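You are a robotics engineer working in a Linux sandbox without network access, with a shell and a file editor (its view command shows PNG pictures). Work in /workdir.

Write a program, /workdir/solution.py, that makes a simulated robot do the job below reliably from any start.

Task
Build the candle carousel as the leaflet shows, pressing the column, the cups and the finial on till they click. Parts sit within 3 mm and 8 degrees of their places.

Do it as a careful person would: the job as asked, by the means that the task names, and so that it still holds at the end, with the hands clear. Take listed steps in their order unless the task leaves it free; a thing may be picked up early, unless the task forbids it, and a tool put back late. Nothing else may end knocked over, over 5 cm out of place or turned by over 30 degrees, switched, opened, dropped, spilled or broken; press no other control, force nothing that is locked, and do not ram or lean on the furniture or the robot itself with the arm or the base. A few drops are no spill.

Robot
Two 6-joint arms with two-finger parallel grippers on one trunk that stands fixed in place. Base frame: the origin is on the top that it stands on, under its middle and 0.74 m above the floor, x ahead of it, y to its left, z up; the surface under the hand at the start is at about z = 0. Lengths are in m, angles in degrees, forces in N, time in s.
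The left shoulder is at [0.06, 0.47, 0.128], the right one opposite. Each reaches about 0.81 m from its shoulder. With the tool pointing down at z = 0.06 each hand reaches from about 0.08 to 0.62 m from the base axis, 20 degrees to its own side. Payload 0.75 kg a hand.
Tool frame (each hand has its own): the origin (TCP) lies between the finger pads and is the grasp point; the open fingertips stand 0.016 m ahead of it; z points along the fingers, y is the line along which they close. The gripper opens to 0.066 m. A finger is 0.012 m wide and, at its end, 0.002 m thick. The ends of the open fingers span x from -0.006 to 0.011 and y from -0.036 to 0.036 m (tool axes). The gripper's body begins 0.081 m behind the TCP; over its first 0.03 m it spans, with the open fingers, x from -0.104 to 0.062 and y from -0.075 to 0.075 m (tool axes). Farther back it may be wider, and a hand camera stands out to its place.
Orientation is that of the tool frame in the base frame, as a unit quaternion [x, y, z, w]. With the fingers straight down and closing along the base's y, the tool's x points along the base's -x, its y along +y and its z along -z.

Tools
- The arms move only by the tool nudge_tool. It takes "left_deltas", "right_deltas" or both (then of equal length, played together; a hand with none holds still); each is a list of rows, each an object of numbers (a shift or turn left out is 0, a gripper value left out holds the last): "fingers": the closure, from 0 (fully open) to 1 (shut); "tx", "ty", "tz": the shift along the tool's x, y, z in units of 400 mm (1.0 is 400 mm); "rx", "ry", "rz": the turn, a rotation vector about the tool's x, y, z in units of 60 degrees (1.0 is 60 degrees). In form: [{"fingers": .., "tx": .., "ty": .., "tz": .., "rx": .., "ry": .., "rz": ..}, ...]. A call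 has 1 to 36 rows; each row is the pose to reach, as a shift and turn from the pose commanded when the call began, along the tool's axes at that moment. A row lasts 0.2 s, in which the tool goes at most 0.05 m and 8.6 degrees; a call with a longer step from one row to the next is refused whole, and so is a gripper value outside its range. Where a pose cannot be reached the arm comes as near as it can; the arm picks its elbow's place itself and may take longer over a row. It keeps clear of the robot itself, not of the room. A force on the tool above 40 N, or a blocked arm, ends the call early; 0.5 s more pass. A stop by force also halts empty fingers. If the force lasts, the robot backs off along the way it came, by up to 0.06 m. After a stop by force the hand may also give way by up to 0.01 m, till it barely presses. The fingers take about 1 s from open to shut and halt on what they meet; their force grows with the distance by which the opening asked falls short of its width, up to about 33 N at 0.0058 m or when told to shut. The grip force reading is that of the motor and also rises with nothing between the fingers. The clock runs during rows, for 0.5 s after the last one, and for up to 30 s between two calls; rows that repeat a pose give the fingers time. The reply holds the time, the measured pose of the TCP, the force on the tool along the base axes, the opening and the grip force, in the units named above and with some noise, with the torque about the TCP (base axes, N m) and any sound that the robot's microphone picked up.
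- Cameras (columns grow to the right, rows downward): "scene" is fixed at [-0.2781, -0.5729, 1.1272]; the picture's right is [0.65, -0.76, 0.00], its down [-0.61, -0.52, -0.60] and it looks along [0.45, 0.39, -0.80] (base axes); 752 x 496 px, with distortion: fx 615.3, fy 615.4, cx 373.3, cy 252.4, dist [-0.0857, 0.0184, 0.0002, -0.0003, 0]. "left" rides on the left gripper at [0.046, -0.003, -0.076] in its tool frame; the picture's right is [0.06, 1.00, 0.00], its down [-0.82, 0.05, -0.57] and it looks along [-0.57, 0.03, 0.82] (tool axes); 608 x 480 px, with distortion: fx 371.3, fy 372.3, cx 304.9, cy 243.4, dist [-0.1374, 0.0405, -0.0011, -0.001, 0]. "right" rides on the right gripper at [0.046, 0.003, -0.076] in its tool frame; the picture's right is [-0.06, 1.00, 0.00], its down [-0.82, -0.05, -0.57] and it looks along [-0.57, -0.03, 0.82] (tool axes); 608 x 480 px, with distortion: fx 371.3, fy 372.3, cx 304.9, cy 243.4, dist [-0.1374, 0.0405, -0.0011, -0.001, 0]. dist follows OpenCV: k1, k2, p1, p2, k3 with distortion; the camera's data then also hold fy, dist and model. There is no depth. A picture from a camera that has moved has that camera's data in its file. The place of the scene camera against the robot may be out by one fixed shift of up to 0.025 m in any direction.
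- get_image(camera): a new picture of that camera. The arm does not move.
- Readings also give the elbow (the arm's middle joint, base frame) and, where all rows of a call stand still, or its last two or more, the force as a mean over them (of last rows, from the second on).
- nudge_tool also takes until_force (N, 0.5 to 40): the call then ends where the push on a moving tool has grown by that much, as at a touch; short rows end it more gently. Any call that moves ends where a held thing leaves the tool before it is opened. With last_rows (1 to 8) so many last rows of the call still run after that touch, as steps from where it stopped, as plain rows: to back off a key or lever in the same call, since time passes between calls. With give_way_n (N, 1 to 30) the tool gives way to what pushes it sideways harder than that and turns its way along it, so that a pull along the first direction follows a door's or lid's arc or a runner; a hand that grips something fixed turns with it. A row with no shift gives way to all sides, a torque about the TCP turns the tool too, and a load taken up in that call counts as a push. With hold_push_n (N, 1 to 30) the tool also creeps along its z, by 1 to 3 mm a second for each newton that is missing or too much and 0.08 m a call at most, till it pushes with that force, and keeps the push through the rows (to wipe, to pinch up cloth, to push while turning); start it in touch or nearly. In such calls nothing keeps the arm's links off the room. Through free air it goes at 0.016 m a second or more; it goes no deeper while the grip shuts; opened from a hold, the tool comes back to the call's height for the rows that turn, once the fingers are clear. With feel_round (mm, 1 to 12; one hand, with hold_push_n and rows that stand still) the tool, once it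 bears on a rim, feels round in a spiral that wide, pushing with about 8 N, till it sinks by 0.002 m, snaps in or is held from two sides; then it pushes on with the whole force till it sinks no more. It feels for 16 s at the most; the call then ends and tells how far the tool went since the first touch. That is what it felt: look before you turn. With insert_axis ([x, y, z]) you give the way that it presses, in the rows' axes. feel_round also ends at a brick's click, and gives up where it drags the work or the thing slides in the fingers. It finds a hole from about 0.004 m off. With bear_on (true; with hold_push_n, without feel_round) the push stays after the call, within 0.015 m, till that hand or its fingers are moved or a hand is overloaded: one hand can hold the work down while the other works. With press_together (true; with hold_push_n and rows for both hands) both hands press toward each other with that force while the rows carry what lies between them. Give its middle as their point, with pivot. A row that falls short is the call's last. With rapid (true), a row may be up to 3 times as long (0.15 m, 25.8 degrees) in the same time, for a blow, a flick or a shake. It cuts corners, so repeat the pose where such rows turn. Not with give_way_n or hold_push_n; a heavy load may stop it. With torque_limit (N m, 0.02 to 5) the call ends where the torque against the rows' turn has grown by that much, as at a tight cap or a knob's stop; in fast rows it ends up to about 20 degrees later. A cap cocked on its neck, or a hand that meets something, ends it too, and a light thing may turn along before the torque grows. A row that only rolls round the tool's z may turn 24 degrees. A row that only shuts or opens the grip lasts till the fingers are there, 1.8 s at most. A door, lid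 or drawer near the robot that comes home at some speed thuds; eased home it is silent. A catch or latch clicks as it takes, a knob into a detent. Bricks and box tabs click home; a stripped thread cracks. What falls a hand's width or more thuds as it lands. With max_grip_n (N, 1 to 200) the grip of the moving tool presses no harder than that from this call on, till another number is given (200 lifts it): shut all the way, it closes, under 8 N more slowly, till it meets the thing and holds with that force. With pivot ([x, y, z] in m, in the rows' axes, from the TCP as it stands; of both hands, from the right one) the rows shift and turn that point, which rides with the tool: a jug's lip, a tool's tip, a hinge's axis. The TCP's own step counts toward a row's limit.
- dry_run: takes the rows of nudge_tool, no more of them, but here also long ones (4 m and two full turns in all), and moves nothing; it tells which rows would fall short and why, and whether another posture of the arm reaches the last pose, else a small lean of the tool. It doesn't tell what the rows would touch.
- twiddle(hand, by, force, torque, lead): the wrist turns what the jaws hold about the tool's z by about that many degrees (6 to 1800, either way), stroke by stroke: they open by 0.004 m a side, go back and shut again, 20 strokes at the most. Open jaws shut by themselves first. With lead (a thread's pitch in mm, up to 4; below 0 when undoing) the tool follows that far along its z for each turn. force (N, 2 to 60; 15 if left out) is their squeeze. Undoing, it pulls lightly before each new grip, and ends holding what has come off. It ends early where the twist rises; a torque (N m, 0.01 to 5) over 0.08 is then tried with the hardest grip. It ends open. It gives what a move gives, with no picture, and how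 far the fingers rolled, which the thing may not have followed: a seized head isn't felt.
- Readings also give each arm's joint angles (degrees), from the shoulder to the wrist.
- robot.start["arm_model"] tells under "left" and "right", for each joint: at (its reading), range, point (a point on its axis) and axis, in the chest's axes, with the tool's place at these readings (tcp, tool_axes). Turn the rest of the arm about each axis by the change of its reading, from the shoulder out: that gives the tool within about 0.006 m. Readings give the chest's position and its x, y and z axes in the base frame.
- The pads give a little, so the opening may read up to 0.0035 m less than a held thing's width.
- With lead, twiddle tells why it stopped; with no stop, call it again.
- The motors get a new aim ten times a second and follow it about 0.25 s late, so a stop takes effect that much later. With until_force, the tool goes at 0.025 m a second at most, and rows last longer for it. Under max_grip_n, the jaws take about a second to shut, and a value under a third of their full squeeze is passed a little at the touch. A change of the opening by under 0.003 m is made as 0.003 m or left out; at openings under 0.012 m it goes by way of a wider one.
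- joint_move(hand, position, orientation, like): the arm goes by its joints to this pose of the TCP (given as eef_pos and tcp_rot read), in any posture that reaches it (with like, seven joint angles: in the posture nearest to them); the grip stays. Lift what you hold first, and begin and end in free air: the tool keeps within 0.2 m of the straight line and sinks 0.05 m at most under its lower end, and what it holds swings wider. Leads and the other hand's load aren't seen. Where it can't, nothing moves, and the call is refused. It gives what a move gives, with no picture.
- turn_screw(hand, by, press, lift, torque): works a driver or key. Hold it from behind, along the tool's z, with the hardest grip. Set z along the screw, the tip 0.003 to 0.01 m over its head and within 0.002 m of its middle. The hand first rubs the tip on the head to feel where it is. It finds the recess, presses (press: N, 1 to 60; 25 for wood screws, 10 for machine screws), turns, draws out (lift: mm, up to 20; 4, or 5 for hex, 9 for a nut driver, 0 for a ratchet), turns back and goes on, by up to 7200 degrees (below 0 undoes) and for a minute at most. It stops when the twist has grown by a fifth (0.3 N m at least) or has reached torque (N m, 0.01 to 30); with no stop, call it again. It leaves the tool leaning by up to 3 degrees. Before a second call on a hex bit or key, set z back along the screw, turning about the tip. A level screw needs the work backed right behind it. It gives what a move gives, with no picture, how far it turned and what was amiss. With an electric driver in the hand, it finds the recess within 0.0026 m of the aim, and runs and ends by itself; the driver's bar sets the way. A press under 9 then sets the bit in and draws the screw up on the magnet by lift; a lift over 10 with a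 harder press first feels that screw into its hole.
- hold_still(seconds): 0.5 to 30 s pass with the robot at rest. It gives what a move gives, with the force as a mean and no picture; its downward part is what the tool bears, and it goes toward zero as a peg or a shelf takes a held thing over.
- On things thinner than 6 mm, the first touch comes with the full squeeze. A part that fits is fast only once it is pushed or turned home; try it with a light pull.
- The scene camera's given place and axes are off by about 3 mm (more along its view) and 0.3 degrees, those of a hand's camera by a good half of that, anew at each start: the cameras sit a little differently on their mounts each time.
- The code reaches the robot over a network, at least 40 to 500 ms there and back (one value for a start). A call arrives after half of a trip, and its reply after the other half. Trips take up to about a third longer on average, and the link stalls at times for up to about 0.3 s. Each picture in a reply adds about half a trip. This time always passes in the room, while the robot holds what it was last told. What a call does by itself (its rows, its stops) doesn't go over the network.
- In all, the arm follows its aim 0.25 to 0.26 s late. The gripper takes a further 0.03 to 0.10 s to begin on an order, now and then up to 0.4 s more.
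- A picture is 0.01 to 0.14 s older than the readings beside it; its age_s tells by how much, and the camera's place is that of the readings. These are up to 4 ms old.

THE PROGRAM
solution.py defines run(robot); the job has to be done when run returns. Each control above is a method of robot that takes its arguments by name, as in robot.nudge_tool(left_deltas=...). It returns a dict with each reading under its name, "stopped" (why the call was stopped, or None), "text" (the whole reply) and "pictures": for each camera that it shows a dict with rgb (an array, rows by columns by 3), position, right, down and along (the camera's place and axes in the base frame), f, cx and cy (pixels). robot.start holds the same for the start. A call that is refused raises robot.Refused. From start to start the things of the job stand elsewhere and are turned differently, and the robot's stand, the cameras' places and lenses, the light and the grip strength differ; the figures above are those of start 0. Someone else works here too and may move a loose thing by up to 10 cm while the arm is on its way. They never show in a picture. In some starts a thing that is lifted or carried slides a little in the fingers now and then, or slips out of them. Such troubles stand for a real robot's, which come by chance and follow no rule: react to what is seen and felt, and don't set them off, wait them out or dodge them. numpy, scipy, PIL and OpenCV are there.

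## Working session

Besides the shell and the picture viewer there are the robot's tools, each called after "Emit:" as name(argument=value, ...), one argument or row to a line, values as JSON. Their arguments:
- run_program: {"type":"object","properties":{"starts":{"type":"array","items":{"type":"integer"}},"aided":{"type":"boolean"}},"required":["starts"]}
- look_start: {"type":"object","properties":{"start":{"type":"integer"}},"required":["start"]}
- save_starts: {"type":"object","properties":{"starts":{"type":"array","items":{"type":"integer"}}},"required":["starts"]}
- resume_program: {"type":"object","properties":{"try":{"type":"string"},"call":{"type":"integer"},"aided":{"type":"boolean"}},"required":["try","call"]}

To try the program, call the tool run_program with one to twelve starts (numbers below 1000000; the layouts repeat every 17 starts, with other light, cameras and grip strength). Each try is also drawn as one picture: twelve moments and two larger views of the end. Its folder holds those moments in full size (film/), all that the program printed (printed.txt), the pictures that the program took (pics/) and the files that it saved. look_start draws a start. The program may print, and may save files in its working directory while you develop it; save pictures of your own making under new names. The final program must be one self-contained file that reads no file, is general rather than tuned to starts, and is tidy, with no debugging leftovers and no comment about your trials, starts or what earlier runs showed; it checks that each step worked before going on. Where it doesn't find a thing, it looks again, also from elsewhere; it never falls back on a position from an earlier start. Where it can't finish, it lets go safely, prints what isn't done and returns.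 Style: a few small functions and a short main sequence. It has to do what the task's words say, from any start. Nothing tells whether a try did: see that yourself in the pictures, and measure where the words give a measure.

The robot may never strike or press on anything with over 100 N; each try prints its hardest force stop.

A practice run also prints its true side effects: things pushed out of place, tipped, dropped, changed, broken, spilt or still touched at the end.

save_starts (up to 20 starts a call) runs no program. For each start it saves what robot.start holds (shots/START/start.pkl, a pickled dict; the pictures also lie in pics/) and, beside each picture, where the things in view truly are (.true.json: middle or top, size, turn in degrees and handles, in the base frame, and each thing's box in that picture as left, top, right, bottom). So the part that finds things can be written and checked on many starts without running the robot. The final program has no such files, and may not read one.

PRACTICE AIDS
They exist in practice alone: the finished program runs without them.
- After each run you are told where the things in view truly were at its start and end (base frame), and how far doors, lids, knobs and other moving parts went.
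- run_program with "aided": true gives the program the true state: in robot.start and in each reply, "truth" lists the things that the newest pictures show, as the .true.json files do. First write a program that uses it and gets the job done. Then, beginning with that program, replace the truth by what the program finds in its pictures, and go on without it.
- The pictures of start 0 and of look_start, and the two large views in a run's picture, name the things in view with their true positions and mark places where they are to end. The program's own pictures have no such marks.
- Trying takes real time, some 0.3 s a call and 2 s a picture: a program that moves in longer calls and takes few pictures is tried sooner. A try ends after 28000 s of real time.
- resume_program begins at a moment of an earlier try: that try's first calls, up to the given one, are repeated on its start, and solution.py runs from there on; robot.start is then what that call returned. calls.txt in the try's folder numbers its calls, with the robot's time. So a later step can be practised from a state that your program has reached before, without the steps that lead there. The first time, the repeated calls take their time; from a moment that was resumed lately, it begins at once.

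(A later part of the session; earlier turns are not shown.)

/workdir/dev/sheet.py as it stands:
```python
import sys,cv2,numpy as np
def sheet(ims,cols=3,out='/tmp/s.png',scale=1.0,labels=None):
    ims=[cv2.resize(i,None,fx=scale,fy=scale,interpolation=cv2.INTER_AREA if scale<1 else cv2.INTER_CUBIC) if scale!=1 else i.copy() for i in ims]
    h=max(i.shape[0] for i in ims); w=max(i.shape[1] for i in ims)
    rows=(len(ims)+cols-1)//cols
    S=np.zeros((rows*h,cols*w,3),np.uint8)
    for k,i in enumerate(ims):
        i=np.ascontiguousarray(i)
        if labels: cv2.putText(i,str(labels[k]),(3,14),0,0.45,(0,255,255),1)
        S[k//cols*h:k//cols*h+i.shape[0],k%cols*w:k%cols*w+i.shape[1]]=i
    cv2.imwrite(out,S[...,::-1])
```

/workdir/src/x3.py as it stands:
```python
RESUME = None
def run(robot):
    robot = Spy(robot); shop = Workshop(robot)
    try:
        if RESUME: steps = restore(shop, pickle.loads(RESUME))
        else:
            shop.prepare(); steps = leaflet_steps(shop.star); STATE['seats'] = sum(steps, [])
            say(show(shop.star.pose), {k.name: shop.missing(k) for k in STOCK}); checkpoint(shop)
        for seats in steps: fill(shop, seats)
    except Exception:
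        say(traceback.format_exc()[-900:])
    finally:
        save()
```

```bash
cd /workdir/src; ls; wc -l p*.py dbg.py x3.py ld.py; cat p1.py
```

```text
dbg.py
ld.py
mk.py
p1.py
p2.py
p2a.py
p3.py
p4.py
p5.py
t1.py
t2.py
t3.py
t4.py
t5.py
t6.py
t7.py
t8.py
x1.py
x2.py
x3.py
  283 p1.py
   88 p2.py
   85 p2a.py
  213 p3.py
  171 p4.py
  406 p5.py
   50 dbg.py
   13 x3.py
   52 ld.py
 1361 total
"""Builds the candle carousel with two arms, guided by the hand cameras.

Poses are 4x4 matrices in the base frame, lengths are metres, angles degrees.
"""
import itertools
from dataclasses import dataclass, field

import cv2
import numpy as np
from scipy.optimize import least_squares, linear_sum_assignment
from scipy.spatial import ConvexHull, cKDTree
from scipy.spatial.transform import Rotation

inv, norm = np.linalg.inv, np.linalg.norm
MM = 0.001


class Setback(Exception):
    """A step did not work, so things have to be looked at anew."""


# ---------------------------------------------------------------- geometry

def turn(axis, degrees):
    i, j = {"x": (1, 2), "y": (2, 0), "z": (0, 1)}[axis]
    angle = np.radians(degrees)
    pose = np.zeros(np.shape(angle) + (4, 4)) + np.eye(4)
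    pose[..., i, i] = pose[..., j, j] = np.cos(angle)
    pose[..., j, i], pose[..., i, j] = np.sin(angle), -np.sin(angle)
    return pose


def shift(x=0.0, y=0.0, z=0.0):
    pose = np.eye(4)
    pose[:3, 3] = x, y, z
    return pose


def motion(six):
    """Pose from a shift and a rotation vector."""
    pose = shift(*six[:3])
    pose[:3, :3] = Rotation.from_rotvec(six[3:], degrees=True).as_matrix()
    return pose


def rotation_vector(pose):
    return Rotation.from_matrix(pose[..., :3, :3]).as_rotvec(degrees=True)


def apply(pose, points):
    return np.asarray(points) @ np.swapaxes(pose[..., :3, :3], -1, -2) + pose[..., None, :3, 3]


def heading(vector):
    return np.degrees(np.arctan2(vector[1], vector[0]))


def wrap(angle, period=360):
    return (angle + period / 2) % period - period / 2


def tilt(pose):
    return np.degrees(np.arccos(np.clip(pose[2, 2], -1, 1)))


def ring(radius, z, count, first=0):
    angles = np.radians(first + np.arange(count) * 360 / count)
    return np.c_[radius * np.cos(angles), radius * np.sin(angles), np.full(count, z)]


def pointing_down(azimuth, lean):
    """Tool axes with the fingers down, their tips swung toward the azimuth by lean."""
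    return turn("z", azimuth) @ turn("y", 180 - lean)


# -------------------------------------------------------------------- arms

ELBOW, FOREARM, HAND = np.array([0.05955, 0, 0.3]), 0.3, 0.1997
JOINT_RANGE = np.array([[-100, -85, 24, -150, 12, -170], [100, 66, 165, 150, 121, 170]])
JOINT_SAG = np.array([0, 0.15, 0.17, 0.75, 0.25, 0])            # degrees per N m of own weight
JOINT_PLAY = np.array([0.3, 0.72, 0.5, 0.22, 0.22, 0.28])       # lag by friction, degrees
JOINT_GIVE = np.array([1.3, 0.22, 0.25, 1.1, 0.37, 1.5])        # degrees per N m of outer load
ERROR_SPREAD = np.repeat([3, 0.5, 10 * MM, 0.5, 1.5 * MM, 0.2], [6, 6, 3, 3, 3, 3])


def link_frames(sign, joints):
    """Frames of the six joints and of the tool, from the shoulder."""
    links = [np.eye(4), np.eye(4), shift(*ELBOW), shift(z=FOREARM), np.eye(4), np.eye(4)]
    frames = [np.eye(4)]
    for link, axis, angle in zip(links, "zyyzyz", np.moveaxis(joints, -1, 0)):
        frames.append(frames[-1] @ link @ turn(axis, angle * sign if axis == "z" else angle))
    return np.stack(frames[1:] + [frames[-1] @ shift(z=HAND)], -3)


def joint_angles(sign, tool):
    """Joint angles that bring the tool to a pose seen from the shoulder; NaN out of reach."""
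    x, y, z = np.moveaxis(tool[..., :3, 3] - HAND * tool[..., :3, 2], -1, 0)
    upper, crook = norm(ELBOW), np.arctan2(ELBOW[0], ELBOW[2])
    cosine = (x * x + y * y + z * z - upper ** 2 - FOREARM ** 2) / (2 * upper * FOREARM)
    bend = np.arccos(np.where(abs(cosine) < 1, cosine, np.nan))
    rise = np.arctan2(np.hypot(x, y), z) - np.arctan2(FOREARM * np.sin(bend), upper + FOREARM * cosine)
    waist, shoulder, elbow = np.degrees([np.arctan2(y, x), rise - crook, bend + crook])
    wrist = turn("y", -shoulder - elbow) @ turn("z", -waist) @ tool
    roll = np.degrees(np.arctan2(wrist[..., 1, 2], wrist[..., 0, 2]))
    pitch = np.degrees(np.arccos(np.clip(wrist[..., 2, 2], -1, 1)))
    spin = np.degrees(np.arctan2(wrist[..., 2, 1], -wrist[..., 2, 0]))
    return np.stack([sign * waist, shoulder, elbow, sign * roll, pitch, sign * spin], -1)


def joint_axes(sign, frames):
    return np.where(np.array([1, 0, 0, 1, 0, 1])[:, None], sign * frames[..., :6, :3, 2], frames[..., :6, :3, 1])


def jacobian(sign, frames, point):
    """How far a point that rides on the tool moves per radian of each joint (6 x 3)."""
    return np.cross(joint_axes(sign, frames), point[..., None, :] - frames[..., :6, :3, 3])


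def weight_torque(sign, joints):
    frames = link_frames(sign, joints)
    masses = [(1, ELBOW / 2), (2, [0, 0, FOREARM / 2]), (6, [-0.02, 0, -0.11])]
    return sum(-0.8 * 9.81 * (np.arange(6) <= link)
               * jacobian(sign, frames, apply(frames[..., link, :, :], [centre])[..., 0, :])[..., 2]
               for link, centre in masses)


def in_range(joints):
    return np.all((joints >= JOINT_RANGE[0]) & (joints <= JOINT_RANGE[1]), -1)


def subdivide(waypoints, step):
    legs = [np.linspace(a, b, int(abs(b - a).max() / step) + 2)[1:] for a, b in zip(waypoints, waypoints[1:])]
    return np.concatenate([waypoints[:1]] + legs)


def camera_pose(picture):
    pose = shift(*picture["position"])
    pose[:3, :3] = Rotation.from_matrix(np.transpose([picture[k] for k in ("right", "down", "along")])).as_matrix()
    return pose


class Arm:
    """One arm, moved and read in true poses: its calibration, sag and friction are allowed for."""

    def __init__(self, robot, side):
        self.robot, self.side, self.reply = robot, side, robot.start
        self.sign = -1 if side == "left" else 1
        self.shoulder = shift(0.06, -0.47 * self.sign, 0.128)
        self.mount = inv(self.read_pose()) @ camera_pose(robot.start["pictures"][side])
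        self.errors = np.zeros(len(ERROR_SPREAD))   # joint offsets, joint give, base pose, camera pose
        self.lag = np.array([-JOINT_PLAY, JOINT_PLAY])
        self.rising = np.zeros(6, int)
        self.aim, self.aim_known = self.read_joints(self.read_pose()), False

    def read(self, name):
        return self.reply[f"{self.side}_{name}"]

    def read_pose(self):
        return motion(np.r_[self.read("eef_pos"), Rotation.from_quat(self.read("tcp_rot")).as_rotvec(degrees=True)])

    def read_joints(self, read_pose):
        return joint_angles(self.sign, inv(self.shoulder) @ read_pose)

    def misreading(self, joints):
        return self.errors[:6] + self.errors[6:12] * weight_torque(self.sign, joints)

    def base(self):
        return self.shoulder @ motion(self.errors[12:18])

    def frames(self, joints):
        return self.base() @ link_frames(self.sign, joints)

    def solve(self, tool):
        return joint_angles(self.sign, inv(self.base()) @ tool)

    def joints(self):
        read = self.read_joints(self.read_pose())
        return read + self.misreading(read)

    def tool(self):
        return self.frames(self.joints())[-1]

    def lens(self):
        """The camera's pose on the tool."""
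        return motion(self.errors[18:]) @ self.mount

    def true_camera(self, given):
        read = self.read_joints(given @ inv(self.mount))
        return self.frames(read + self.misreading(read))[..., -1, :, :] @ self.lens()

    def ideal_aim(self, joints):
        """What a frictionless arm would have to be told to stand at these joint angles."""
        read = joints - self.misreading(joints - self.misreading(joints))
        return read - JOINT_SAG * weight_torque(self.sign, read)

    def call(self, rows, **options):
        self.reply = self.robot.nudge_tool(**{self.side + "_deltas": rows}, **options)
        if self.reply["stopped"]:
            self.aim, self.aim_known = self.ideal_aim(self.joints()), False
            raise Setback(f"the {self.side} arm was stopped: {self.reply['stopped']}")

    def send(self, aims, pace=1.0, rest=0):
        """Plays a path of aimed joint angles as rows."""
        aims = subdivide(np.vstack([self.aim, aims]), 0.5)
        poses = link_frames(self.sign, aims)[:, -1]
        steps = inv(poses[:-1]) @ poses[1:]
        length = np.maximum(norm(steps[:, :3, 3], axis=1) / 0.036, norm(rotation_vector(steps), axis=1) / 6)
        marks = [*np.flatnonzero(np.diff(np.r_[0, np.cumsum(length / pace) // 1])[:-1]) + 1] + [-1] * (1 + rest)
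        for first in range(0, len(marks), 16):
            chunk = marks[first:first + 16]
            deltas = inv(link_frames(self.sign, self.aim)[-1]) @ poses[chunk]
            rows = np.c_[deltas[:, :3, 3] / 0.4, rotation_vector(deltas) / 60].tolist()
            self.call([dict(zip(("tx", "ty", "tz", "rx", "ry", "rz"), row)) for row in rows])
            self.aim = aims[chunk[-1]]

    def follow(self, path, pace=1.0, rest=0):
        """Moves through true joint angles, leading each joint by its friction lag."""
        lags = []
        for step in np.diff(np.vstack([self.joints(), path]), axis=0):
            self.rising = np.where(abs(step) > 0.02, step > 0, self.rising)
            lags.append(self.lag[self.rising, range(6)])
        self.send(self.ideal_aim(np.array(path)) + lags, pace, rest)

    def glide(self, goal, pace=0.5):
        """Moves the tool straight to a pose."""
        start = self.tool()
        change = np.r_[(inv(start) @ goal)[:3, 3], rotation_vector(inv(start) @ goal)]
        shares = np.linspace(0, 1, int(norm(change[:3]) / 0.01) + 2)[1:]
        path = self.solve(start @ np.array([motion(share * change) for share in shares]))
        if np.isnan(path).any():
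            raise Setback(f"the {self.side} arm does not reach that far")
        self.follow(path, pace, rest=1)

    def correct(self, goal, point, free=True):
        """One step toward a tool pose, by as few joints as serve to bring this point of the tool there."""
        joints = self.joints()
        frames, wanted = self.frames(joints), self.solve(goal) - joints
        effect = np.c_[np.radians(jacobian(self.sign, frames, apply(frames[-1], [point])[0])) * [1, 1, 0.6] / MM,
                       0.4 * joint_axes(self.sign, frames)]
        options = []
        for moving in map(np.array, itertools.product((False, True), repeat=6)):
            steps = np.linalg.lstsq(effect.T * moving, wanted @ effect, rcond=1e-3)[0]
            doubt = moving * np.where((steps > 0) == self.rising, 0.07, 0.12) * norm(effect, axis=1)
            options.append((norm(np.r_[(wanted - steps) @ effect, doubt]), moving, steps * moving))
        _, moving, steps = min(options, key=lambda option: option[0])
        self.rising = np.where(moving, steps > 0, self.rising)
        self.send(self.ideal_aim(joints + steps) + self.lag[self.rising, range(6)] * np.where(moving, 1, 0.6), rest=1)
        if free:
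            lag = np.clip(self.aim - self.ideal_aim(self.joints()), -1.5, 1.5)
            self.lag[self.rising, range(6)] += moving * 0.7 * (lag - self.lag[self.rising, range(6)])

    def settle(self, goal, point=(0, 0, 0), within=0.5 * MM):
        """Corrects till this point of the tool stands where the goal puts it."""
        for _ in range(10):
            tool = self.tool()
            miss = (apply(goal, [point]) - apply(tool, [point]))[0]
            if norm(miss * [1, 1, 0.5]) < within and norm(rotation_vector(inv(tool) @ goal)) < 1.2:
                return
            self.correct(goal, point)

    def push(self, goal, point, force):
        """Aims at a tool pose and beyond it, so that this point of the tool bears straight down."""
        joints = self.solve(goal)
        levers = jacobian(self.sign, self.frames(joints), apply(goal, [point])[0])[:, 2]
        self.rising = np.where(abs(levers) > 0.02, levers < 0, self.rising)
        self.send(self.ideal_aim(joints) + self.lag[self.rising, range(6)] - JOINT_GIVE * levers * force, 0.3, rest=1)

    def resume_aim(self):
        """Ties the aim to a known pose again; the hand has to be in free air."""
        if not self.aim_known:
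            aim = self.ideal_aim(self.joints())
            pose = self.shoulder @ link_frames(self.sign, aim)[-1]
            self.reply = self.robot.joint_move(
                hand=self.side, position=pose[:3, 3].tolist(), like=np.insert(aim, 2, 0).tolist(),
                orientation=Rotation.from_matrix(pose[:3, :3]).as_quat().tolist())
            self.aim, self.aim_known = aim, True

    def set_opening(self, width, **options):
        self.call([{"fingers": float(np.clip(1 - width / 0.066, 0, 1))}] * 2, **options)

    def look(self):
        picture = self.robot.get_image(camera=self.side)["pictures"][self.side]
        return View(picture, self)
```

```bash
cd /workdir/src; cat p2.py p3.py
```

```text
# ------------------------------------------------------------------ shapes

def box(xs, ys, zs):
    """Corners of a box given in millimetres."""
    return np.array(list(itertools.product(xs, ys, zs))) * MM


def lathe(*profile):
    """Convex pieces of a turned part given as (height, radius) in millimetres."""
    rings = [ring(radius * MM, height * MM, 32) for height, radius in profile]
    return [np.r_[low, high] for low, high in zip(rings, rings[1:])]


def skin(pieces, pitch):
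    """Points spread over the faces of convex pieces."""
    points = []
    for piece in pieces:
        for corners in piece[ConvexHull(piece, qhull_options="QJ").simplices]:
            count = int(norm(corners - np.roll(corners, 1, 0), axis=1).max() / pitch) + 1
            shares = [(a, b, count - a - b) for a in range(count + 1) for b in range(count + 1 - a)]
            points.append(np.array(shares) @ corners / count)
    points = np.concatenate(pieces + points)
    return points[np.unique((points / pitch).round(), axis=0, return_index=True)[1]]


FINGER = np.r_[box((-3, 8.5), (0, 2), (16,)), box((-22, 28), (2, 26), (-46,)), box((-17, 23), (2, 30), (-72,))]
FINGER_SKIN = np.r_[FINGER, skin([FINGER], 5 * MM)]
HAND_SKIN = skin([box((-18, 22), (-75, 75), (-98, -72)), box((-36, 18), (-25, 25), (-135, -85)),
                  np.r_[box((-104,), (-28, 28), (-96,)), box((-114,), (-28, 28), (-119,)),
                        box((-70, -36), (-28, 28), (-141, -110))],
                  box((22, 62), (-12, 12), (-95, -70)), box((-33, 33), (-35, 35), (-230, -130))], 12 * MM)
FOREARM_SKIN = skin([box((-32, 32), (-35, 35), (-40, 330))], 16 * MM)


def both_fingers(points, opening):
    return [(points + [0, opening / 2, 0]) * [1, side, 1] for side in (1, -1)]


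def patch(radius, height):
    return ring(radius * MM, height * MM, 24)


@dataclass(eq=False)
class Kind:
    """What one kind of part looks like, in a frame at the middle of its seat with z up."""
    name: str
    colour: tuple                                   # hue, saturation and brightness ranges
    body: list                                      # convex pieces of that colour
    trim: list = field(default_factory=list)        # convex pieces of other colours
    bright: list = field(default_factory=list)      # flat patches that show brighter than their rim
    dark: list = field(default_factory=list)        # flat patches that show darker than their rim
    period: float = 0                               # turn after which it looks the same; 0 if round
    rests: tuple = ((0, 0),)                        # tilt and height of the ways in which it may lie

    def __post_init__(self):
        self.pieces = self.body + self.trim
        self.corners = np.concatenate(self.pieces)
        self.middle = (np.concatenate(self.body).min(0) + np.concatenate(self.body).max(0)) / 2


BOARD = 0.012
PIN_TOPS = np.r_[[[0, 0, 0.036]], ring(0.084, 0.030, 5)]
HUB_HOLES = [turn("z", 30 + 60 * k) @ shift(0.031, 0, 0.0175) for k in range(6)]
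WALNUT = (10, 27, 0.4, 1, 0.12)
STAR_POINT = np.concatenate([box((x,), (-y, y), (21,)) for x, y in [(0, 0), (50.1, 36.4), (107, 14.8), (113.8, 5.9)]])
BLADE = np.concatenate([box((x,), (-y, y), (-1, 1)) for x, y in [(5.5, 6.3), (74.8, 22.4), (80.2, 19), (85.6, 6)]])

STAR = Kind("star base", WALNUT, [apply(turn("z", 72 * k), STAR_POINT) for k in range(5)],
            bright=[patch(4 if k == 0 else 3, 0) + top for k, top in enumerate(PIN_TOPS)], period=72)
COLUMN = Kind("column", (25, 41, 0.42, 0.85, 0.3),
              lathe((0, 21), (9.7, 21), (16, 15), (26.3, 9.2), (49.8, 12.5), (85.5, 8.5), (133.7, 8.5),
                    (139.4, 10.4), (146.2, 5.4)),
              lathe((146.2, 1.5), (175.8, 1.5), (180, 0.3)), rests=((94.4, 0),))
CUP = Kind("cup", (15, 65, 0.55, 1, 0.2),
           lathe((0, 10.9), (12, 10.9)) + lathe((12, 19), (13.5, 19)) + lathe((13.5, 10.3), (29, 10.3)),
           dark=[patch(8.4, 29)], rests=((0, 0), (58, 0)))
CANDLE = Kind("candle", (-12, 9, 0.5, 1, 0.25), lathe((0, 7), (62, 7), (70, 2)), lathe((70, 1), (78, 1)),
              rests=((0, 0.008),))
HUB = Kind("hub", WALNUT, lathe((0, 41.7), (17, 41.7)) + lathe((17, 9), (34, 9)), lathe((34, 3), (42, 3)),
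           bright=[patch(3, 42)], dark=[apply(hole, box((-3.6, 3.6), (-3.6, 3.6), (-1,))) for hole in HUB_HOLES],
           period=60)
VANE = Kind("vane", (38, 65, 0.15, 0.52, 0.6),
            [box((-5.5, 5.5), (-5.5, 5.5), (0, 24)), apply(shift(z=0.0084) @ turn("x", 28), BLADE)],
            [box((-3.2, 3.2), (-3.2, 3.2), (-16, 0))], period=360, rests=((0, 0.011),))
FINIAL = Kind("finial", (41, 62, 0.5, 1, 0.5), lathe((0, 9.1), (9.3, 9.2), (16.4, 11.2), (20.8, 10.9), (44.1, 1.2)),
              rests=((82.6, 0),))


# ------------------------------------------------------------------ vision

UNKNOWN, FAMILIAR = (6, 6, 5, 8, 8, 12), (3, 3, 2, 3, 3, 4)     # how far poses may be out, in mm and degrees


class View:
    """A hand camera's picture, freed of lens distortion, with the camera's true pose."""

    SIZE = np.array([656, 512])

    def __init__(self, picture, arm):
        self.arm, self.given = arm, camera_pose(picture)
        self.pose, self.focal = arm.true_camera(self.given), picture["f"]
        lens = np.array([[self.focal, 0, picture["cx"]], [0, picture["fy"], picture["cy"]], [0, 0, 1]])
        ideal = np.array([[self.focal, 0, self.SIZE[0] / 2], [0, self.focal, self.SIZE[1] / 2], [0, 0, 1]])
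        maps = cv2.initUndistortRectifyMap(lens, np.array(picture["dist"]), None, ideal, self.SIZE, cv2.CV_32FC1)
        self.rgb = cv2.remap(picture["rgb"], *maps, cv2.INTER_CUBIC, borderMode=cv2.BORDER_REPLICATE)
        self.clear = cv2.remap(np.ones(picture["rgb"].shape[:2], np.uint8), *maps, cv2.INTER_NEAREST)
        smooth = cv2.GaussianBlur(self.rgb, (0, 0), 0.7).astype(np.float32) / 255
        self.lab = cv2.cvtColor(smooth, cv2.COLOR_RGB2LAB) * np.float32([0.4, 1, 1])
        self.hsv = cv2.cvtColor(smooth, cv2.COLOR_RGB2HSV)
        for finger in both_fingers(FINGER, arm.read("opening")):
            self.hide(apply(self.pose @ inv(arm.lens()), finger), 4)

    def hide(self, piece, rim):
        outline = cv2.convexHull(self.project(piece).astype(np.int32))
        cv2.fillConvexPoly(self.clear, outline, 0)
        cv2.polylines(self.clear, [outline], True, 0, 2 * rim)

    def shows(self, pixels):
        x, y = np.moveaxis(np.clip(pixels, 0, self.SIZE - 1).round().astype(int), -1, 0)
        return (self.clear[y, x] > 0) & np.all((pixels > 3) & (pixels < self.SIZE - 4), -1)

    def likeness(self, kind):
        """How much each pixel has the colour of that kind of part, from 0 to 1."""
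        hue_low, hue_high, pale, vivid, dim = kind.colour
        hue, saturation, value = wrap(self.hsv[..., 0]), self.hsv[..., 1], self.hsv[..., 2]
        inside = [(hue - hue_low) / 6, (hue_high - hue) / 6, (saturation - pale) / 0.15,
                  (vivid - saturation) / 0.15 + (vivid == 1), (value - dim) / 0.15]
        return np.clip(np.min(inside, axis=0) + 0.5, 0, 1).astype(np.float32)

    def project(self, points):
        local = (points - self.pose[:3, 3]) @ self.pose[:3, :3]
        return local[..., :2] / np.maximum(local[..., 2:], 0.005) * self.focal + self.SIZE / 2

    def on_plane(self, pixels, z):
        rays = np.c_[(pixels - self.SIZE / 2) / self.focal, np.ones(len(pixels))] @ self.pose[:3, :3].T
        return self.pose[:3, 3] + rays * (z - self.pose[2, 3]) / np.minimum(rays[:, 2:], -1e-6)


def pin_spots(view):
    """Middles of the small bright spots that lie on reddish wood."""
    red, green, blue = np.moveaxis(view.rgb.astype(np.float32), 2, 0)
    excess = green - cv2.morphologyEx(cv2.GaussianBlur(green, (0, 0), 1), cv2.MORPH_OPEN, np.ones((23, 23)))
    peak = cv2.dilate(cv2.GaussianBlur(excess, (0, 0), 1.5), np.ones((21, 21)))
    bright = (excess > 0.55 * peak) & (peak > 35) & (red > 0.95 * blue)
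    count, labels, stats, centres = cv2.connectedComponentsWithStats(bright.astype(np.uint8))
    wood = (red > 1.2 * green) & (view.clear > 0)
    spots = []
    for label in range(1, count):
        width, height, area = stats[label, 2:]
        if 12 < area < 500 and area > 0.45 * max(width, height) ** 2:
            spot = (labels == label).astype(np.uint8)
            around = cv2.dilate(spot, np.ones((13, 13))) > cv2.dilate(spot, np.ones((7, 7)))
            if wood[around].mean() > 0.7:
                spots.append(centres[label])
    return np.reshape(spots, (-1, 2))


def sample(image, pixels):
    pixels = pixels.astype(np.float32)
    return cv2.remap(image, pixels[..., 0], pixels[..., 1], cv2.INTER_LINEAR, borderMode=cv2.BORDER_REPLICATE)


def outline(view, pose, pieces, gap=3.0):
    """Points on the rim that these convex pieces show together, with its outward normals in the picture."""
    points, normals, hulls = [np.zeros((0, 3))], [np.zeros((0, 2))], []
    for piece in pieces:
        corners = apply(pose, piece)
        pixels = np.clip(view.project(corners), -2000, 2000)
        starts = cv2.convexHull(pixels.astype(np.float32), returnPoints=False).ravel()
        ends = np.roll(starts, -1)
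        sides = pixels[ends] - pixels[starts]
        lengths = norm(sides, axis=1) + 1e-9
        outward = sides[:, ::-1] * [1, -1] / lengths[:, None]
        hulls.append((outward, (outward * pixels[starts]).sum(1)))
        along = np.arange(gap / 2, lengths.sum(), gap)
        side = np.searchsorted(lengths.cumsum(), along)
        rest = ((lengths.cumsum()[side] - along) / lengths[side])[:, None]
        points.append(corners[starts[side]] * rest + corners[ends[side]] * (1 - rest))
        normals.append(outward[side])
    points, normals = np.concatenate(points), np.concatenate(normals)
    beyond = view.project(points) + 0.7 * normals
    free = np.ones(len(points), bool)
    for outward, offsets in hulls:
        free &= (beyond @ outward.T - offsets).max(1) > 0
    return points[free], normals[free]


def find_edges(view, likeness, points, normals, polarity, reach):
    """How far out the best edge lies from each outline point, in pixels, and how strong it is."""
    offsets = np.arange(-reach - 2, reach + 2.1, 0.5)
    lines = view.project(points)[:, None] + normals[:, None] * offsets[:, None]
    colours, alike, offsets = sample(view.lab, lines), sample(likeness, lines), offsets[2:-2]
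    change = colours[:, :-4] - colours[:, 4:]
    strength = np.maximum(polarity * change[..., 0], 0) if polarity else norm(change, axis=2)
    favour = np.exp(-0.4 * (offsets / reach) ** 2) * (1 if polarity else 1 + 0.8 * (alike[:, :-4] - alike[:, 4:]))
    best, rows = np.clip((strength * favour).argmax(1), 2, len(offsets) - 3), np.arange(len(points))
    before, peak, after = (strength[rows, best + step] for step in (-2, 0, 2))
    return offsets[best] + np.clip(0.5 * (before - after) / np.minimum(before - 2 * peak + after, -1e-6), -1, 1), peak


def fit_pose(views, kind, pose, spread, frame=None, reaches=(8, 5, 3, 2, 2), mark_weight=1):
    """Fits a part's outline to the pictures; gives its pose, the share of the outline found and of it in view.

    spread tells how far the pose may be out: shifts in millimetres and turns in degrees about the frame's axes."""
    frame = shift(*apply(pose, [kind.middle])[0]) if frame is None else frame
    spread, state = np.array(spread) * [MM, MM, MM, 1, 1, 1], np.zeros(7)
    likenesses = [view.likeness(kind) for view in views]

    def posed(values):
        return frame @ motion(values[:6] * spread) @ inv(frame) @ pose

    for reach in reaches:
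        current, rows, total = posed(state), [], 1
        nudges = np.array([posed(state + 0.01 * unit) for unit in np.eye(7)[:6]]) @ inv(current)
        for (view, likeness), (pieces, polarity) in itertools.product(
                zip(views, likenesses), [(kind.pieces, 0), (kind.bright, 1), (kind.dark, -1)]):
            points, normals = outline(view, current, pieces)
            shown, total = view.shows(view.project(points)), total + len(points)
            points, normals = points[shown], normals[shown]
            if len(points):
                gaps, strengths = find_edges(view, likeness, points, normals, polarity, reach)
                slopes = ((view.project(apply(nudges, points)) - view.project(points)) * normals).sum(2).T / 0.01
                weights = (strengths > 2.5) * (mark_weight if polarity else 1)
                rows.append(np.c_[slopes, np.full(len(gaps), 0.3 * (polarity == 0)), gaps, weights])
        if not rows:
            return pose, 0, 0
        slopes, gaps, weights = np.split(np.concatenate(rows), [7, 8], axis=1)
        gaps, weights, step = gaps[:, 0] - slopes[:, 6] * state[6], weights[:, 0], np.zeros(7)
        for width in np.linspace(reach, 0.4 * reach, 5):
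            trust = weights / (1 + ((gaps - slopes @ step) / width) ** 2) ** 2 / (0.7 * reach) ** 2
            step = np.linalg.solve(slopes.T * trust @ slopes + np.eye(7), slopes.T * trust @ gaps - state)
        state += step
    found = (abs(gaps - slopes @ step) < 1) & (weights > 0)
    return posed(state), found.mean(), len(found) / total


def resting_poses(kind):
    """The ways in which a part may lie with its middle over the origin."""
    for lean, height in kind.rests:
        for yaw in np.arange(0, 360 if lean else kind.period or 1, 10):
            pose = turn("z", yaw) @ turn("y", lean) @ shift(*-kind.middle)
            yield shift(z=height - apply(pose, kind.corners)[:, 2].min()) @ pose


def guesses(view, kind, floor):
    """Rough poses at which the part's outline encloses its colour, the best first."""
    likeness, found = view.likeness(kind), []
    patches = cv2.morphologyEx(((likeness > 0.5) & (view.clear > 0)).astype(np.uint8), cv2.MORPH_OPEN, np.ones((3, 3)))
    count, labels, stats, centres = cv2.connectedComponentsWithStats(cv2.dilate(patches, np.ones((5, 5))))
    rests = list(resting_poses(kind))
    for label in 1 + np.flatnonzero(stats[1:, 4] > 250):
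        seeds = np.argwhere(labels[::3, ::3] == label)[:, ::-1] * 3.0
        for rest in rests:
            height = floor + apply(rest, [kind.middle])[0, 2]
            centre = view.on_plane(centres[[label]], height)[0]
            if norm(centre - view.pose[:3, 3]) > 0.55:
                break
            points, normals = outline(view, shift(*centre[:2], floor) @ rest, kind.body)
            picks = np.linspace(0, len(points) - 1, 40).astype(int)
            rim = seeds[:, None] + view.project(points[picks]) - centres[label]
            shown = view.shows(rim)
            contrast = sample(likeness, rim - 3 * normals[picks]) - sample(likeness, rim + 4 * normals[picks])
            scores = (contrast * shown).sum(1) / np.maximum(shown.sum(1), 32)
            for best in np.argsort(-scores)[:30]:
                if scores[best] > 0.35:
                    found.append((scores[best], shift(*view.on_plane(seeds[[best]], height)[0, :2], floor) @ rest))
    return distinct(kind, found, 0.8)


def distinct(kind, scored, alike=-2):
    """Of (score, pose) pairs, the best ones that lie apart or whose axes are less alike than this."""
    kept = []
    for score, pose in sorted(scored, key=lambda pair: -pair[0]):
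        if all(norm(apply(pose - other, [kind.middle])[0, :2]) > 0.025 or pose[:3, 2] @ other[:3, 2] < alike
               for _, other in kept):
            kept.append((score, pose))
    return kept


def sightings(view, kind):
    """(score, pose) of each part of one kind that a picture seems to show."""
    found = []
    for score, guess in guesses(view, kind, 0.009)[:14]:
        pose, share, shown = fit_pose([view], kind, guess, UNKNOWN)
        if share > 0.6 and shown > 0.5:
            found.append((share * shown + 0.3 * score, pose))
    return found


def confirmed(views, kind, found):
    """Poses of the sightings that hold up in all pictures which show them, the surest first."""
    poses = []
    for score, pose in distinct(kind, found):
        shares = np.array([view.shows(view.project(apply(pose, kind.corners))).mean() for view in views])
        seeing = [view for view, share in zip(views, shares) if share >= min(0.6, shares.max())]
        pose, share, _ = fit_pose(seeing, kind, pose, UNKNOWN, reaches=(10, 8, 5, 3, 2, 2))
        if share > 0.6 and score + share > 1.4:
            poses.append((score + share, pose))
    return [pose for _, pose in distinct(kind, poses)]
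```

```bash
cd /workdir/src; cat p4.py; cat dbg.py x3.py ld.py mk.py
```

```text
# ---------------------------------------------------------------- planning

PARKED = np.array([0.0, -45, 120, 0, 90, 0])
ROOMY, TIGHT = 10 * MM, 2 * MM


class Relief:
    """A height map of what stands on the table, in cells of one millimetre."""

    CORNER, CELLS = np.array([0, -0.7]), np.array([750, 1400])

    def __init__(self, pieces, floor, leaflet):
        slope = 1.9 * (np.arange(self.CELLS[0]) * MM - leaflet)
        self.heights = np.tile(np.maximum(floor, slope), (self.CELLS[1], 1)).astype(np.float32)
        posts = [ring(radius, height, 12) + [x, y, 0] for x, y, radius, height in
                 [(0.02, 0, 0.06, 1), (0.06, 0.47, 0.07, 0.15), (0.06, -0.47, 0.07, 0.15)]]
        for piece in sorted(pieces + posts, key=lambda piece: piece[:, 2].max()):
            outline = cv2.convexHull(((piece[:, :2] - self.CORNER) / MM).round().astype(np.int32))
            cv2.fillConvexPoly(self.heights, outline, float(max(piece[:, 2].max(), floor)))
        self.heights = np.maximum(self.heights, slope.astype(np.float32))
        self.grown = {}

    def under(self, points, margin):
        if margin not in self.grown:
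            self.grown[margin] = cv2.dilate(self.heights, np.ones((2 * round(margin / MM) + 1,) * 2))
        x, y = np.moveaxis(np.clip((points[..., :2] - self.CORNER) / MM + 0.5, 0, self.CELLS - 1).astype(int), -1, 0)
        return self.grown[margin][y, x]

    def clears(self, points, margin):
        return np.all(points[..., 2] > self.under(points, margin) + margin, -1)

    def admits(self, arm, joints, opening, margin=ROOMY, load=None):
        """Which of these joint angles are within range and keep the arm and its load off everything."""
        joints = np.atleast_2d(joints)
        free = in_range(joints)
        frames = arm.frames(joints[free])
        tips = np.concatenate(both_fingers(FINGER_SKIN, opening) + ([] if load is None else [load]))
        free[free] = (self.clears(apply(frames[:, -1], tips), margin)
                      & self.clears(apply(frames[:, -1], HAND_SKIN), min(ROOMY, 2.5 * margin))
                      & self.clears(apply(frames[:, 2], FOREARM_SKIN), ROOMY))
        return free


def joint_effort(joints, other):
    return norm((joints - other) * [2, 2, 1.5, 1, 1, 0.6], axis=-1)


def travel(arm, relief, goal, load=None):
    """Moves to joint angles by a free way, straight if it can, else by raised detours."""
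    arm.resume_aim()
    start, opening, dice = np.clip(arm.joints(), *JOINT_RANGE), arm.read("opening"), np.random.default_rng(0)
    routes = [np.array([start, goal])]
    for size in np.linspace(2, 35, 250):
        detours = start + np.outer(np.sort(dice.random(2)), goal - start)
        detours += size * (dice.normal(0, 0.5, (2, 6)) * [0.5, 1, 1, 1, 1, 1] - [0, 0.7, 0, 0, 0, 0])
        routes.append(np.vstack([start, np.clip(detours, *JOINT_RANGE), goal]))
    for margin in (2 * ROOMY, ROOMY, TIGHT):
        for route in routes:
            path = subdivide(route, 1.5)
            heights = arm.frames(path)[:, -1, 2, 3]
            ends = np.minimum(joint_effort(path, start), joint_effort(path, goal)) < 8
            if (heights.min() > min(heights[0] - 0.005, heights[-1] - 0.005, 0.12)
                    and relief.admits(arm, path[~ends][::4], opening, margin, load).all()
                    and relief.admits(arm, path[~ends], opening, margin, load).all()
                    and relief.admits(arm, path[ends][1:-1], opening, TIGHT, load).all()):
                return arm.follow(path[1:], rest=1)
    raise Setback(f"the {arm.side} arm has no free way")


def viewpoints(arm, point, distance, azimuths, slants):
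    """Joint angles from which the camera sees a point, just above the gap between the fingers."""
    sight = arm.lens() @ turn("x", 10) @ shift(z=distance)
    tools = pointing_down(azimuths, slants - 25)
    tools[:, :3, 3] = point - tools[:, :3, :3] @ sight[:3, 3]
    return arm.solve(tools)


def look_at(arm, relief, point, distance, skip=0):
    """Takes a picture of a point from above; skip asks for another side than the handiest."""
    azimuths, slants = np.mgrid[0:360:15, -40:41:10].reshape(2, -1)
    joints = viewpoints(arm, point, distance, azimuths, slants)
    usable = np.flatnonzero(relief.admits(arm, joints, arm.read("opening"), 2 * ROOMY))
    if not len(usable):
        raise Setback(f"the {arm.side} arm cannot look there")
    costs = joint_effort(joints[usable], arm.joints()) + 4 * abs(slants[usable])
    travel(arm, relief, joints[usable[np.argsort(costs)[7 * skip % len(usable)]]])
    return arm.look()


# ------------------------------------------------------------- calibration

def match_pins(view, spots, yaw):
    """Finds the star's pin pattern, turned about as yaw says: its pose, pin numbers and pixels."""
    places = view.on_plane(spots, BOARD + PIN_TOPS[1, 2])
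    best = None
    for centre, outer in itertools.product(view.on_plane(spots, BOARD + PIN_TOPS[0, 2]), places):
        scale = norm((outer - centre)[:2]) / 0.084
        if abs(scale - 1) < 0.2:
            star = shift(*centre[:2], BOARD) @ turn("z", yaw + wrap(heading(outer - centre) - yaw, 72))
            gaps = norm(apply(star, PIN_TOPS * scale)[:, None, :2] - places[:, :2], axis=2)
            seen = np.flatnonzero(gaps.min(1) < 0.018)
            score = len(seen) - 20 * gaps.min(1)[seen].sum()
            if len(seen) >= 4 and (best is None or score > best[0]):
                best = score, star, seen, spots[gaps.argmin(1)[seen]]
    return best and best[1:]


def fit_calibration(arms, views, matches, star):
    """Adjusts the arms' errors, the views' poses and the star's pose to the pins matched."""
    def adopt(values):
        for arm, errors in zip(arms, values[3:].reshape(len(arms), -1)):
            arm.errors = errors * ERROR_SPREAD
            own = [view for view in views if view.arm is arm]
            for view, camera in zip(own, arm.true_camera(np.array([view.given for view in own]))):
                view.pose = camera
        return star @ shift(*values[:2] * 0.01) @ turn("z", values[2])

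    def misfits(values):
        tops = apply(adopt(values), PIN_TOPS)
        gaps = [(view.project(tops[match[0]]) - match[1]).ravel() for view, match in zip(views, matches) if match]
        return np.concatenate(gaps + [0.3 * values[3:]])

    values = np.zeros(3 + len(arms) * len(ERROR_SPREAD))
    for loss in ("soft_l1", "cauchy"):
        values = least_squares(misfits, values, loss=loss, max_nfev=40).x
    return adopt(values)


def spot_star(arms, relief):
    for skip, y, arm in itertools.product(range(3), (0, 0.12, -0.12), arms):
        view = look_at(arm, relief, [0.3, y, 0.04], 0.3, skip)
        match = match_pins(view, pin_spots(view), 0)
        if match and len(match[1]) >= 5:
            return match[0], arm
        travel(arm, relief, PARKED)
    raise Setback("the star base is not to be seen")


def varied_viewpoints(arm, relief, point, count):
    dice = np.random.default_rng(0)
    joints = np.concatenate([viewpoints(arm, point, distance, dice.uniform(0, 360, 200), dice.uniform(-45, 45, 200))
                             for distance in (0.22, 0.26, 0.31)])
    joints = joints[relief.admits(arm, joints, 0.066, 2 * ROOMY) & (joints[:, 4] > 20)]
    chosen = [0]
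    while len(chosen) < count:
        chosen.append(joint_effort(joints[:, None], joints[chosen]).min(1).argmax())
    return sorted(joints[chosen], key=lambda angles: angles[5])


def calibrate(arms, relief):
    """Learns how each arm truly stands from many views of the star's pins; gives the star's pose."""
    star, first = spot_star(arms, relief)
    views = []
    for arm, count in [(first, 12), (arms[arms[0] is first], 12), (first, 1)]:
        for joints in varied_viewpoints(arm, relief, star[:3, 3] + [0, 0, 0.03], count):
            travel(arm, relief, joints)
            views.append(arm.look())
        travel(arm, relief, PARKED)
    spots = [pin_spots(view) for view in views]
    matches = [match_pins(view, own, heading(star[:, 0])) for view, own in zip(views, spots)]
    star = fit_calibration(arms, views, [match and match[1:] for match in matches], star)
    matches = []
    for view, own in zip(views, spots):
        gaps = norm(view.project(apply(star, PIN_TOPS))[:, None] - np.r_[own, [[-99, -99]]], axis=2)
        seen = np.flatnonzero(gaps.min(1) < 2.5)
        matches.append((seen, own[gaps.argmin(1)[seen]]) if len(seen) >= 3 else None)
    if not matches[-1] or matches.count(None) > 4:
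        raise Setback("the views of the star base do not agree")
    return fit_calibration(arms, views, matches, star)


# ---------------------------------------------------------------- dev only
import pickle, time, os, traceback, sys
np.set_printoptions(precision=1, suppress=True, linewidth=220)
LOG = []
STATE = dict(n=0, t=0.0)
def say(*a, draw=None):
    open('say.txt', 'a').write(f"[{STATE['n']} {STATE['t']:.0f}s] " + ' '.join(map(str, a)) + '\n')
    if draw: LOG.append((draw[0].n, 'draw', dict(kind=draw[1].name, pose=draw[2].copy(), text=' '.join(map(str, a[:3]))), None))
def show(T):
    return f"{(T[:3,3]*1000).round(1)} t{tilt(T):.1f}@{heading(T[:,2]):.0f} y{heading(T[:,0]):.1f}"
class Spy:
    def __init__(s, robot): s.r = robot; s.start = robot.start; s.Refused = robot.Refused; s.truth = robot.start.get('truth')
    def __getattr__(s, name):
        def f(**kw):
            STATE['n'] += 1
            r = getattr(s.r, name)(**kw)
            if 'time' in r: STATE['t'] = r['time']
            if r.get('truth'): s.truth = r['truth']
            extra = [l for l in r['text'].split('\n') if l and not l.startswith(('time', 'left_', 'right_', 'chest', 'left joints', 'right joints'))]
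            if name != 'get_image' and (extra or r['stopped']): say('NOTE', name, r['stopped'] or '', extra)
            LOG.append((STATE['n'], name, kw, {k: v for k, v in r.items() if k not in ('pictures', 'text', 'arm_model')}))
            return r
        return f
_look = Arm.look
def look(self):
    v = _look(self); v.n = STATE['n']
    LOG.append((STATE['n'], 'view', dict(side=self.side, pose=v.pose.copy(), given=v.given, errors=self.errors.copy(), mount=self.mount, tool=self.tool(), opening=self.read('opening'), tag=STATE.get('tag')), None))
    return v
Arm.look = look
_send = Arm.send
def send(self, *a, **k):
    _send(self, *a, **k)
    LOG.append((STATE['n'], 'sent', dict(side=self.side, aim=self.aim.copy(), q=self.joints(), ideal=self.ideal_aim(self.joints()), by=sys._getframe(1).f_code.co_name), None))
Arm.send = send
def save(): pickle.dump(LOG, open('log.pkl', 'wb'))
def checkpoint(shop):
    d = dict(arms=[{k: v for k, v in a.__dict__.items() if k not in ('robot', 'reply')} for a in shop.arms], kit=shop.kit, racks=shop.racks,
             loose=[(p.kind.name, p.pose) for p in shop.loose], star=shop.star.pose, busy=shop.busy and shop.busy.side,
             built=[(i, p.offset) for i, p in enumerate(STATE.get('seats', [])) if p in shop.built], n=STATE['n'], t=STATE['t'])
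    LOG.append((STATE['n'], 'checkpoint', pickle.loads(pickle.dumps(d)), None)); say('checkpoint')
KINDS = {k.name: k for k in (STAR, COLUMN, CUP, CANDLE, HUB, VANE, FINIAL)}
def restore(shop, d):
    for a, s in zip(shop.arms, d['arms']): a.__dict__.update(s)
    shop.kit, shop.racks = d['kit'], d['racks']; shop.star = Part(STAR, d['star']); shop.built = [shop.star]
    shop.loose = [Part(KINDS[k], p) for k, p in d['loose']]; shop.busy = {a.side: a for a in shop.arms}.get(d['busy'])
    STATE['n'] = d['n']; steps = leaflet_steps(shop.star); STATE['seats'] = sum(steps, [])
    for i, off in d['built']: STATE['seats'][i].offset = off; shop.built.append(STATE['seats'][i])
    return [[p for p in st if p not in shop.built] for st in steps]
RESUME = None
def run(robot):
    robot = Spy(robot); shop = Workshop(robot)
    try:
        if RESUME: steps = restore(shop, pickle.loads(RESUME))
        else:
            shop.prepare(); steps = leaflet_steps(shop.star); STATE['seats'] = sum(steps, [])
            say(show(shop.star.pose), {k.name: shop.missing(k) for k in STOCK}); checkpoint(shop)
        for seats in steps: fill(shop, seats)
    except Exception:
        say(traceback.format_exc()[-900:])
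    finally:
        save()
import pickle, json, glob, sys, cv2, numpy as np, types
sys.path.insert(0,'/workdir/dev')
from sheet import sheet
np.set_printoptions(precision=2, suppress=True, linewidth=220)
def lib(*names):
    m = types.ModuleType("lib"); sys.modules["lib"] = m; exec(compile(''.join(open(f'/workdir/src/{n}.py').read() for n in names), 'lib', 'exec'), m.__dict__); return m
def rundir(run): return sorted(glob.glob(f'/workdir/runs/{run}*'))[0]
def loadlog(run): return pickle.load(open(rundir(run) + '/log.pkl', 'rb'))
def picture(run, n, side):
    b = f'{rundir(run)}/pics/{n:03d}_{side}'
    p = json.load(open(b + '.json')); p['rgb'] = cv2.imread(b + '.png')[..., ::-1].copy(); return p
def views(run, m):
    """Rebuilds the logged views with the poses that the run had."""
    L = loadlog(run); files = sorted((f for f in glob.glob(rundir(run) + '/pics/*.png') if not f.split('/')[-1].startswith('000')), key=lambda f: int(f.split('/')[-1].split('_')[0]))
    recs = [e for e in L if e[1] == 'view']; files = files[len(files) - len(recs):]
    class Lazy:
        def __len__(s): return len(recs)
        def n(s, n): return s[[e[0] for e in recs].index(n)]
        def info(s): return [(e[0], e[2].get('tag')) for e in recs]
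        def __getitem__(s, k):
            n, _, d, _ = recs[k]; f = files[k]
            p = json.load(open(f[:-4] + '.json')); p['rgb'] = cv2.imread(f)[..., ::-1].copy()
            a = m.Arm.__new__(m.Arm); a.side = d['side']; a.sign = -1 if a.side == 'left' else 1
            a.shoulder = m.shift(0.06, -0.47 * a.sign, 0.128); a.mount = d['mount']; a.errors = d['errors']; a.reply = {a.side + '_opening': d['opening']}
            v = m.View(p, a); v.arm = a; v.n = n; v.d = d; v.picture = p; return v
    return Lazy()
def truths(run):
    seen={}
    for e in loadlog(run):
        if e[1]=='get_image':
            for t in e[3].get('truth') or []: seen[(t['name'],tuple(t['centre']))]=t
    return list(seen.values())
RUNS=['008_start103']+['009_start%d'%s for s in (206,224,242,260,278,296,314,332)]
def overlay(m,v,kind,pose,im=None,col=(0,80,255)):
    im=v.rgb.copy() if im is None else im
    for P in (kind.pieces,kind.bright,kind.dark):
        for u in v.project(m.outline(v,pose,P,4)[0]): cv2.circle(im,(int(u[0]*8),int(u[1]*8)),6,col,-1,cv2.LINE_AA,3)
    return im
def zoom(m,v,items,centre,half,out=300):
    uv=v.project(np.array(centre)); r=half/np.linalg.norm(np.array(centre)-v.pose[:3,3])*v.focal; s=out/2/r
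    A=np.array([[s,0,out/2-s*uv[0]],[0,s,out/2-s*uv[1]]]); im=cv2.warpAffine(v.rgb,A,(out,out),flags=cv2.INTER_CUBIC)
    for kind,pose in items:
        for P in (kind.pieces,kind.bright,kind.dark):
            U=v.project(m.outline(v,pose,P,max(1.5,6/s))[0])
            for u,ok in zip(U@A[:,:2].T+A[:,2],v.shows(U)):
                if abs(u).max()<5000: cv2.circle(im,(int(u[0]*8),int(u[1]*8)),7,(0,80,255) if ok else (120,120,160),-1,cv2.LINE_AA,3)
    return im
def toframe(m,r):
    import re
    s=[t for t in truths(r) if t['name']=='star base'][0]['centre']; s=np.array([s[0]-.01,s[1],.012])
    l=open(rundir(r)+'/say.txt').readline(); p=np.array(re.search(r'\] \[(.*?)\]',l).group(1).split(),float)/1000; yaw=float(re.search(r'yaw (\S+)',l).group(1))
    return m.shift(*p)@m.turn('z',yaw)@m.shift(*-s)
import sys,pickle
from ld import *
s=''.join(open(f'/workdir/src/{n}.py').read() for n in ['p1','p2','p3','p4','p5','dbg',sys.argv[1]])
if len(sys.argv)>2:
    d=[e[2] for e in loadlog(sys.argv[2]) if e[1]=='checkpoint' and e[0]==int(sys.argv[3])][0]
    s=s.replace('RESUME = None','RESUME = '+repr(pickle.dumps(d)))
open('/workdir/solution.py','w').write(s); compile(s,'s','exec')
```

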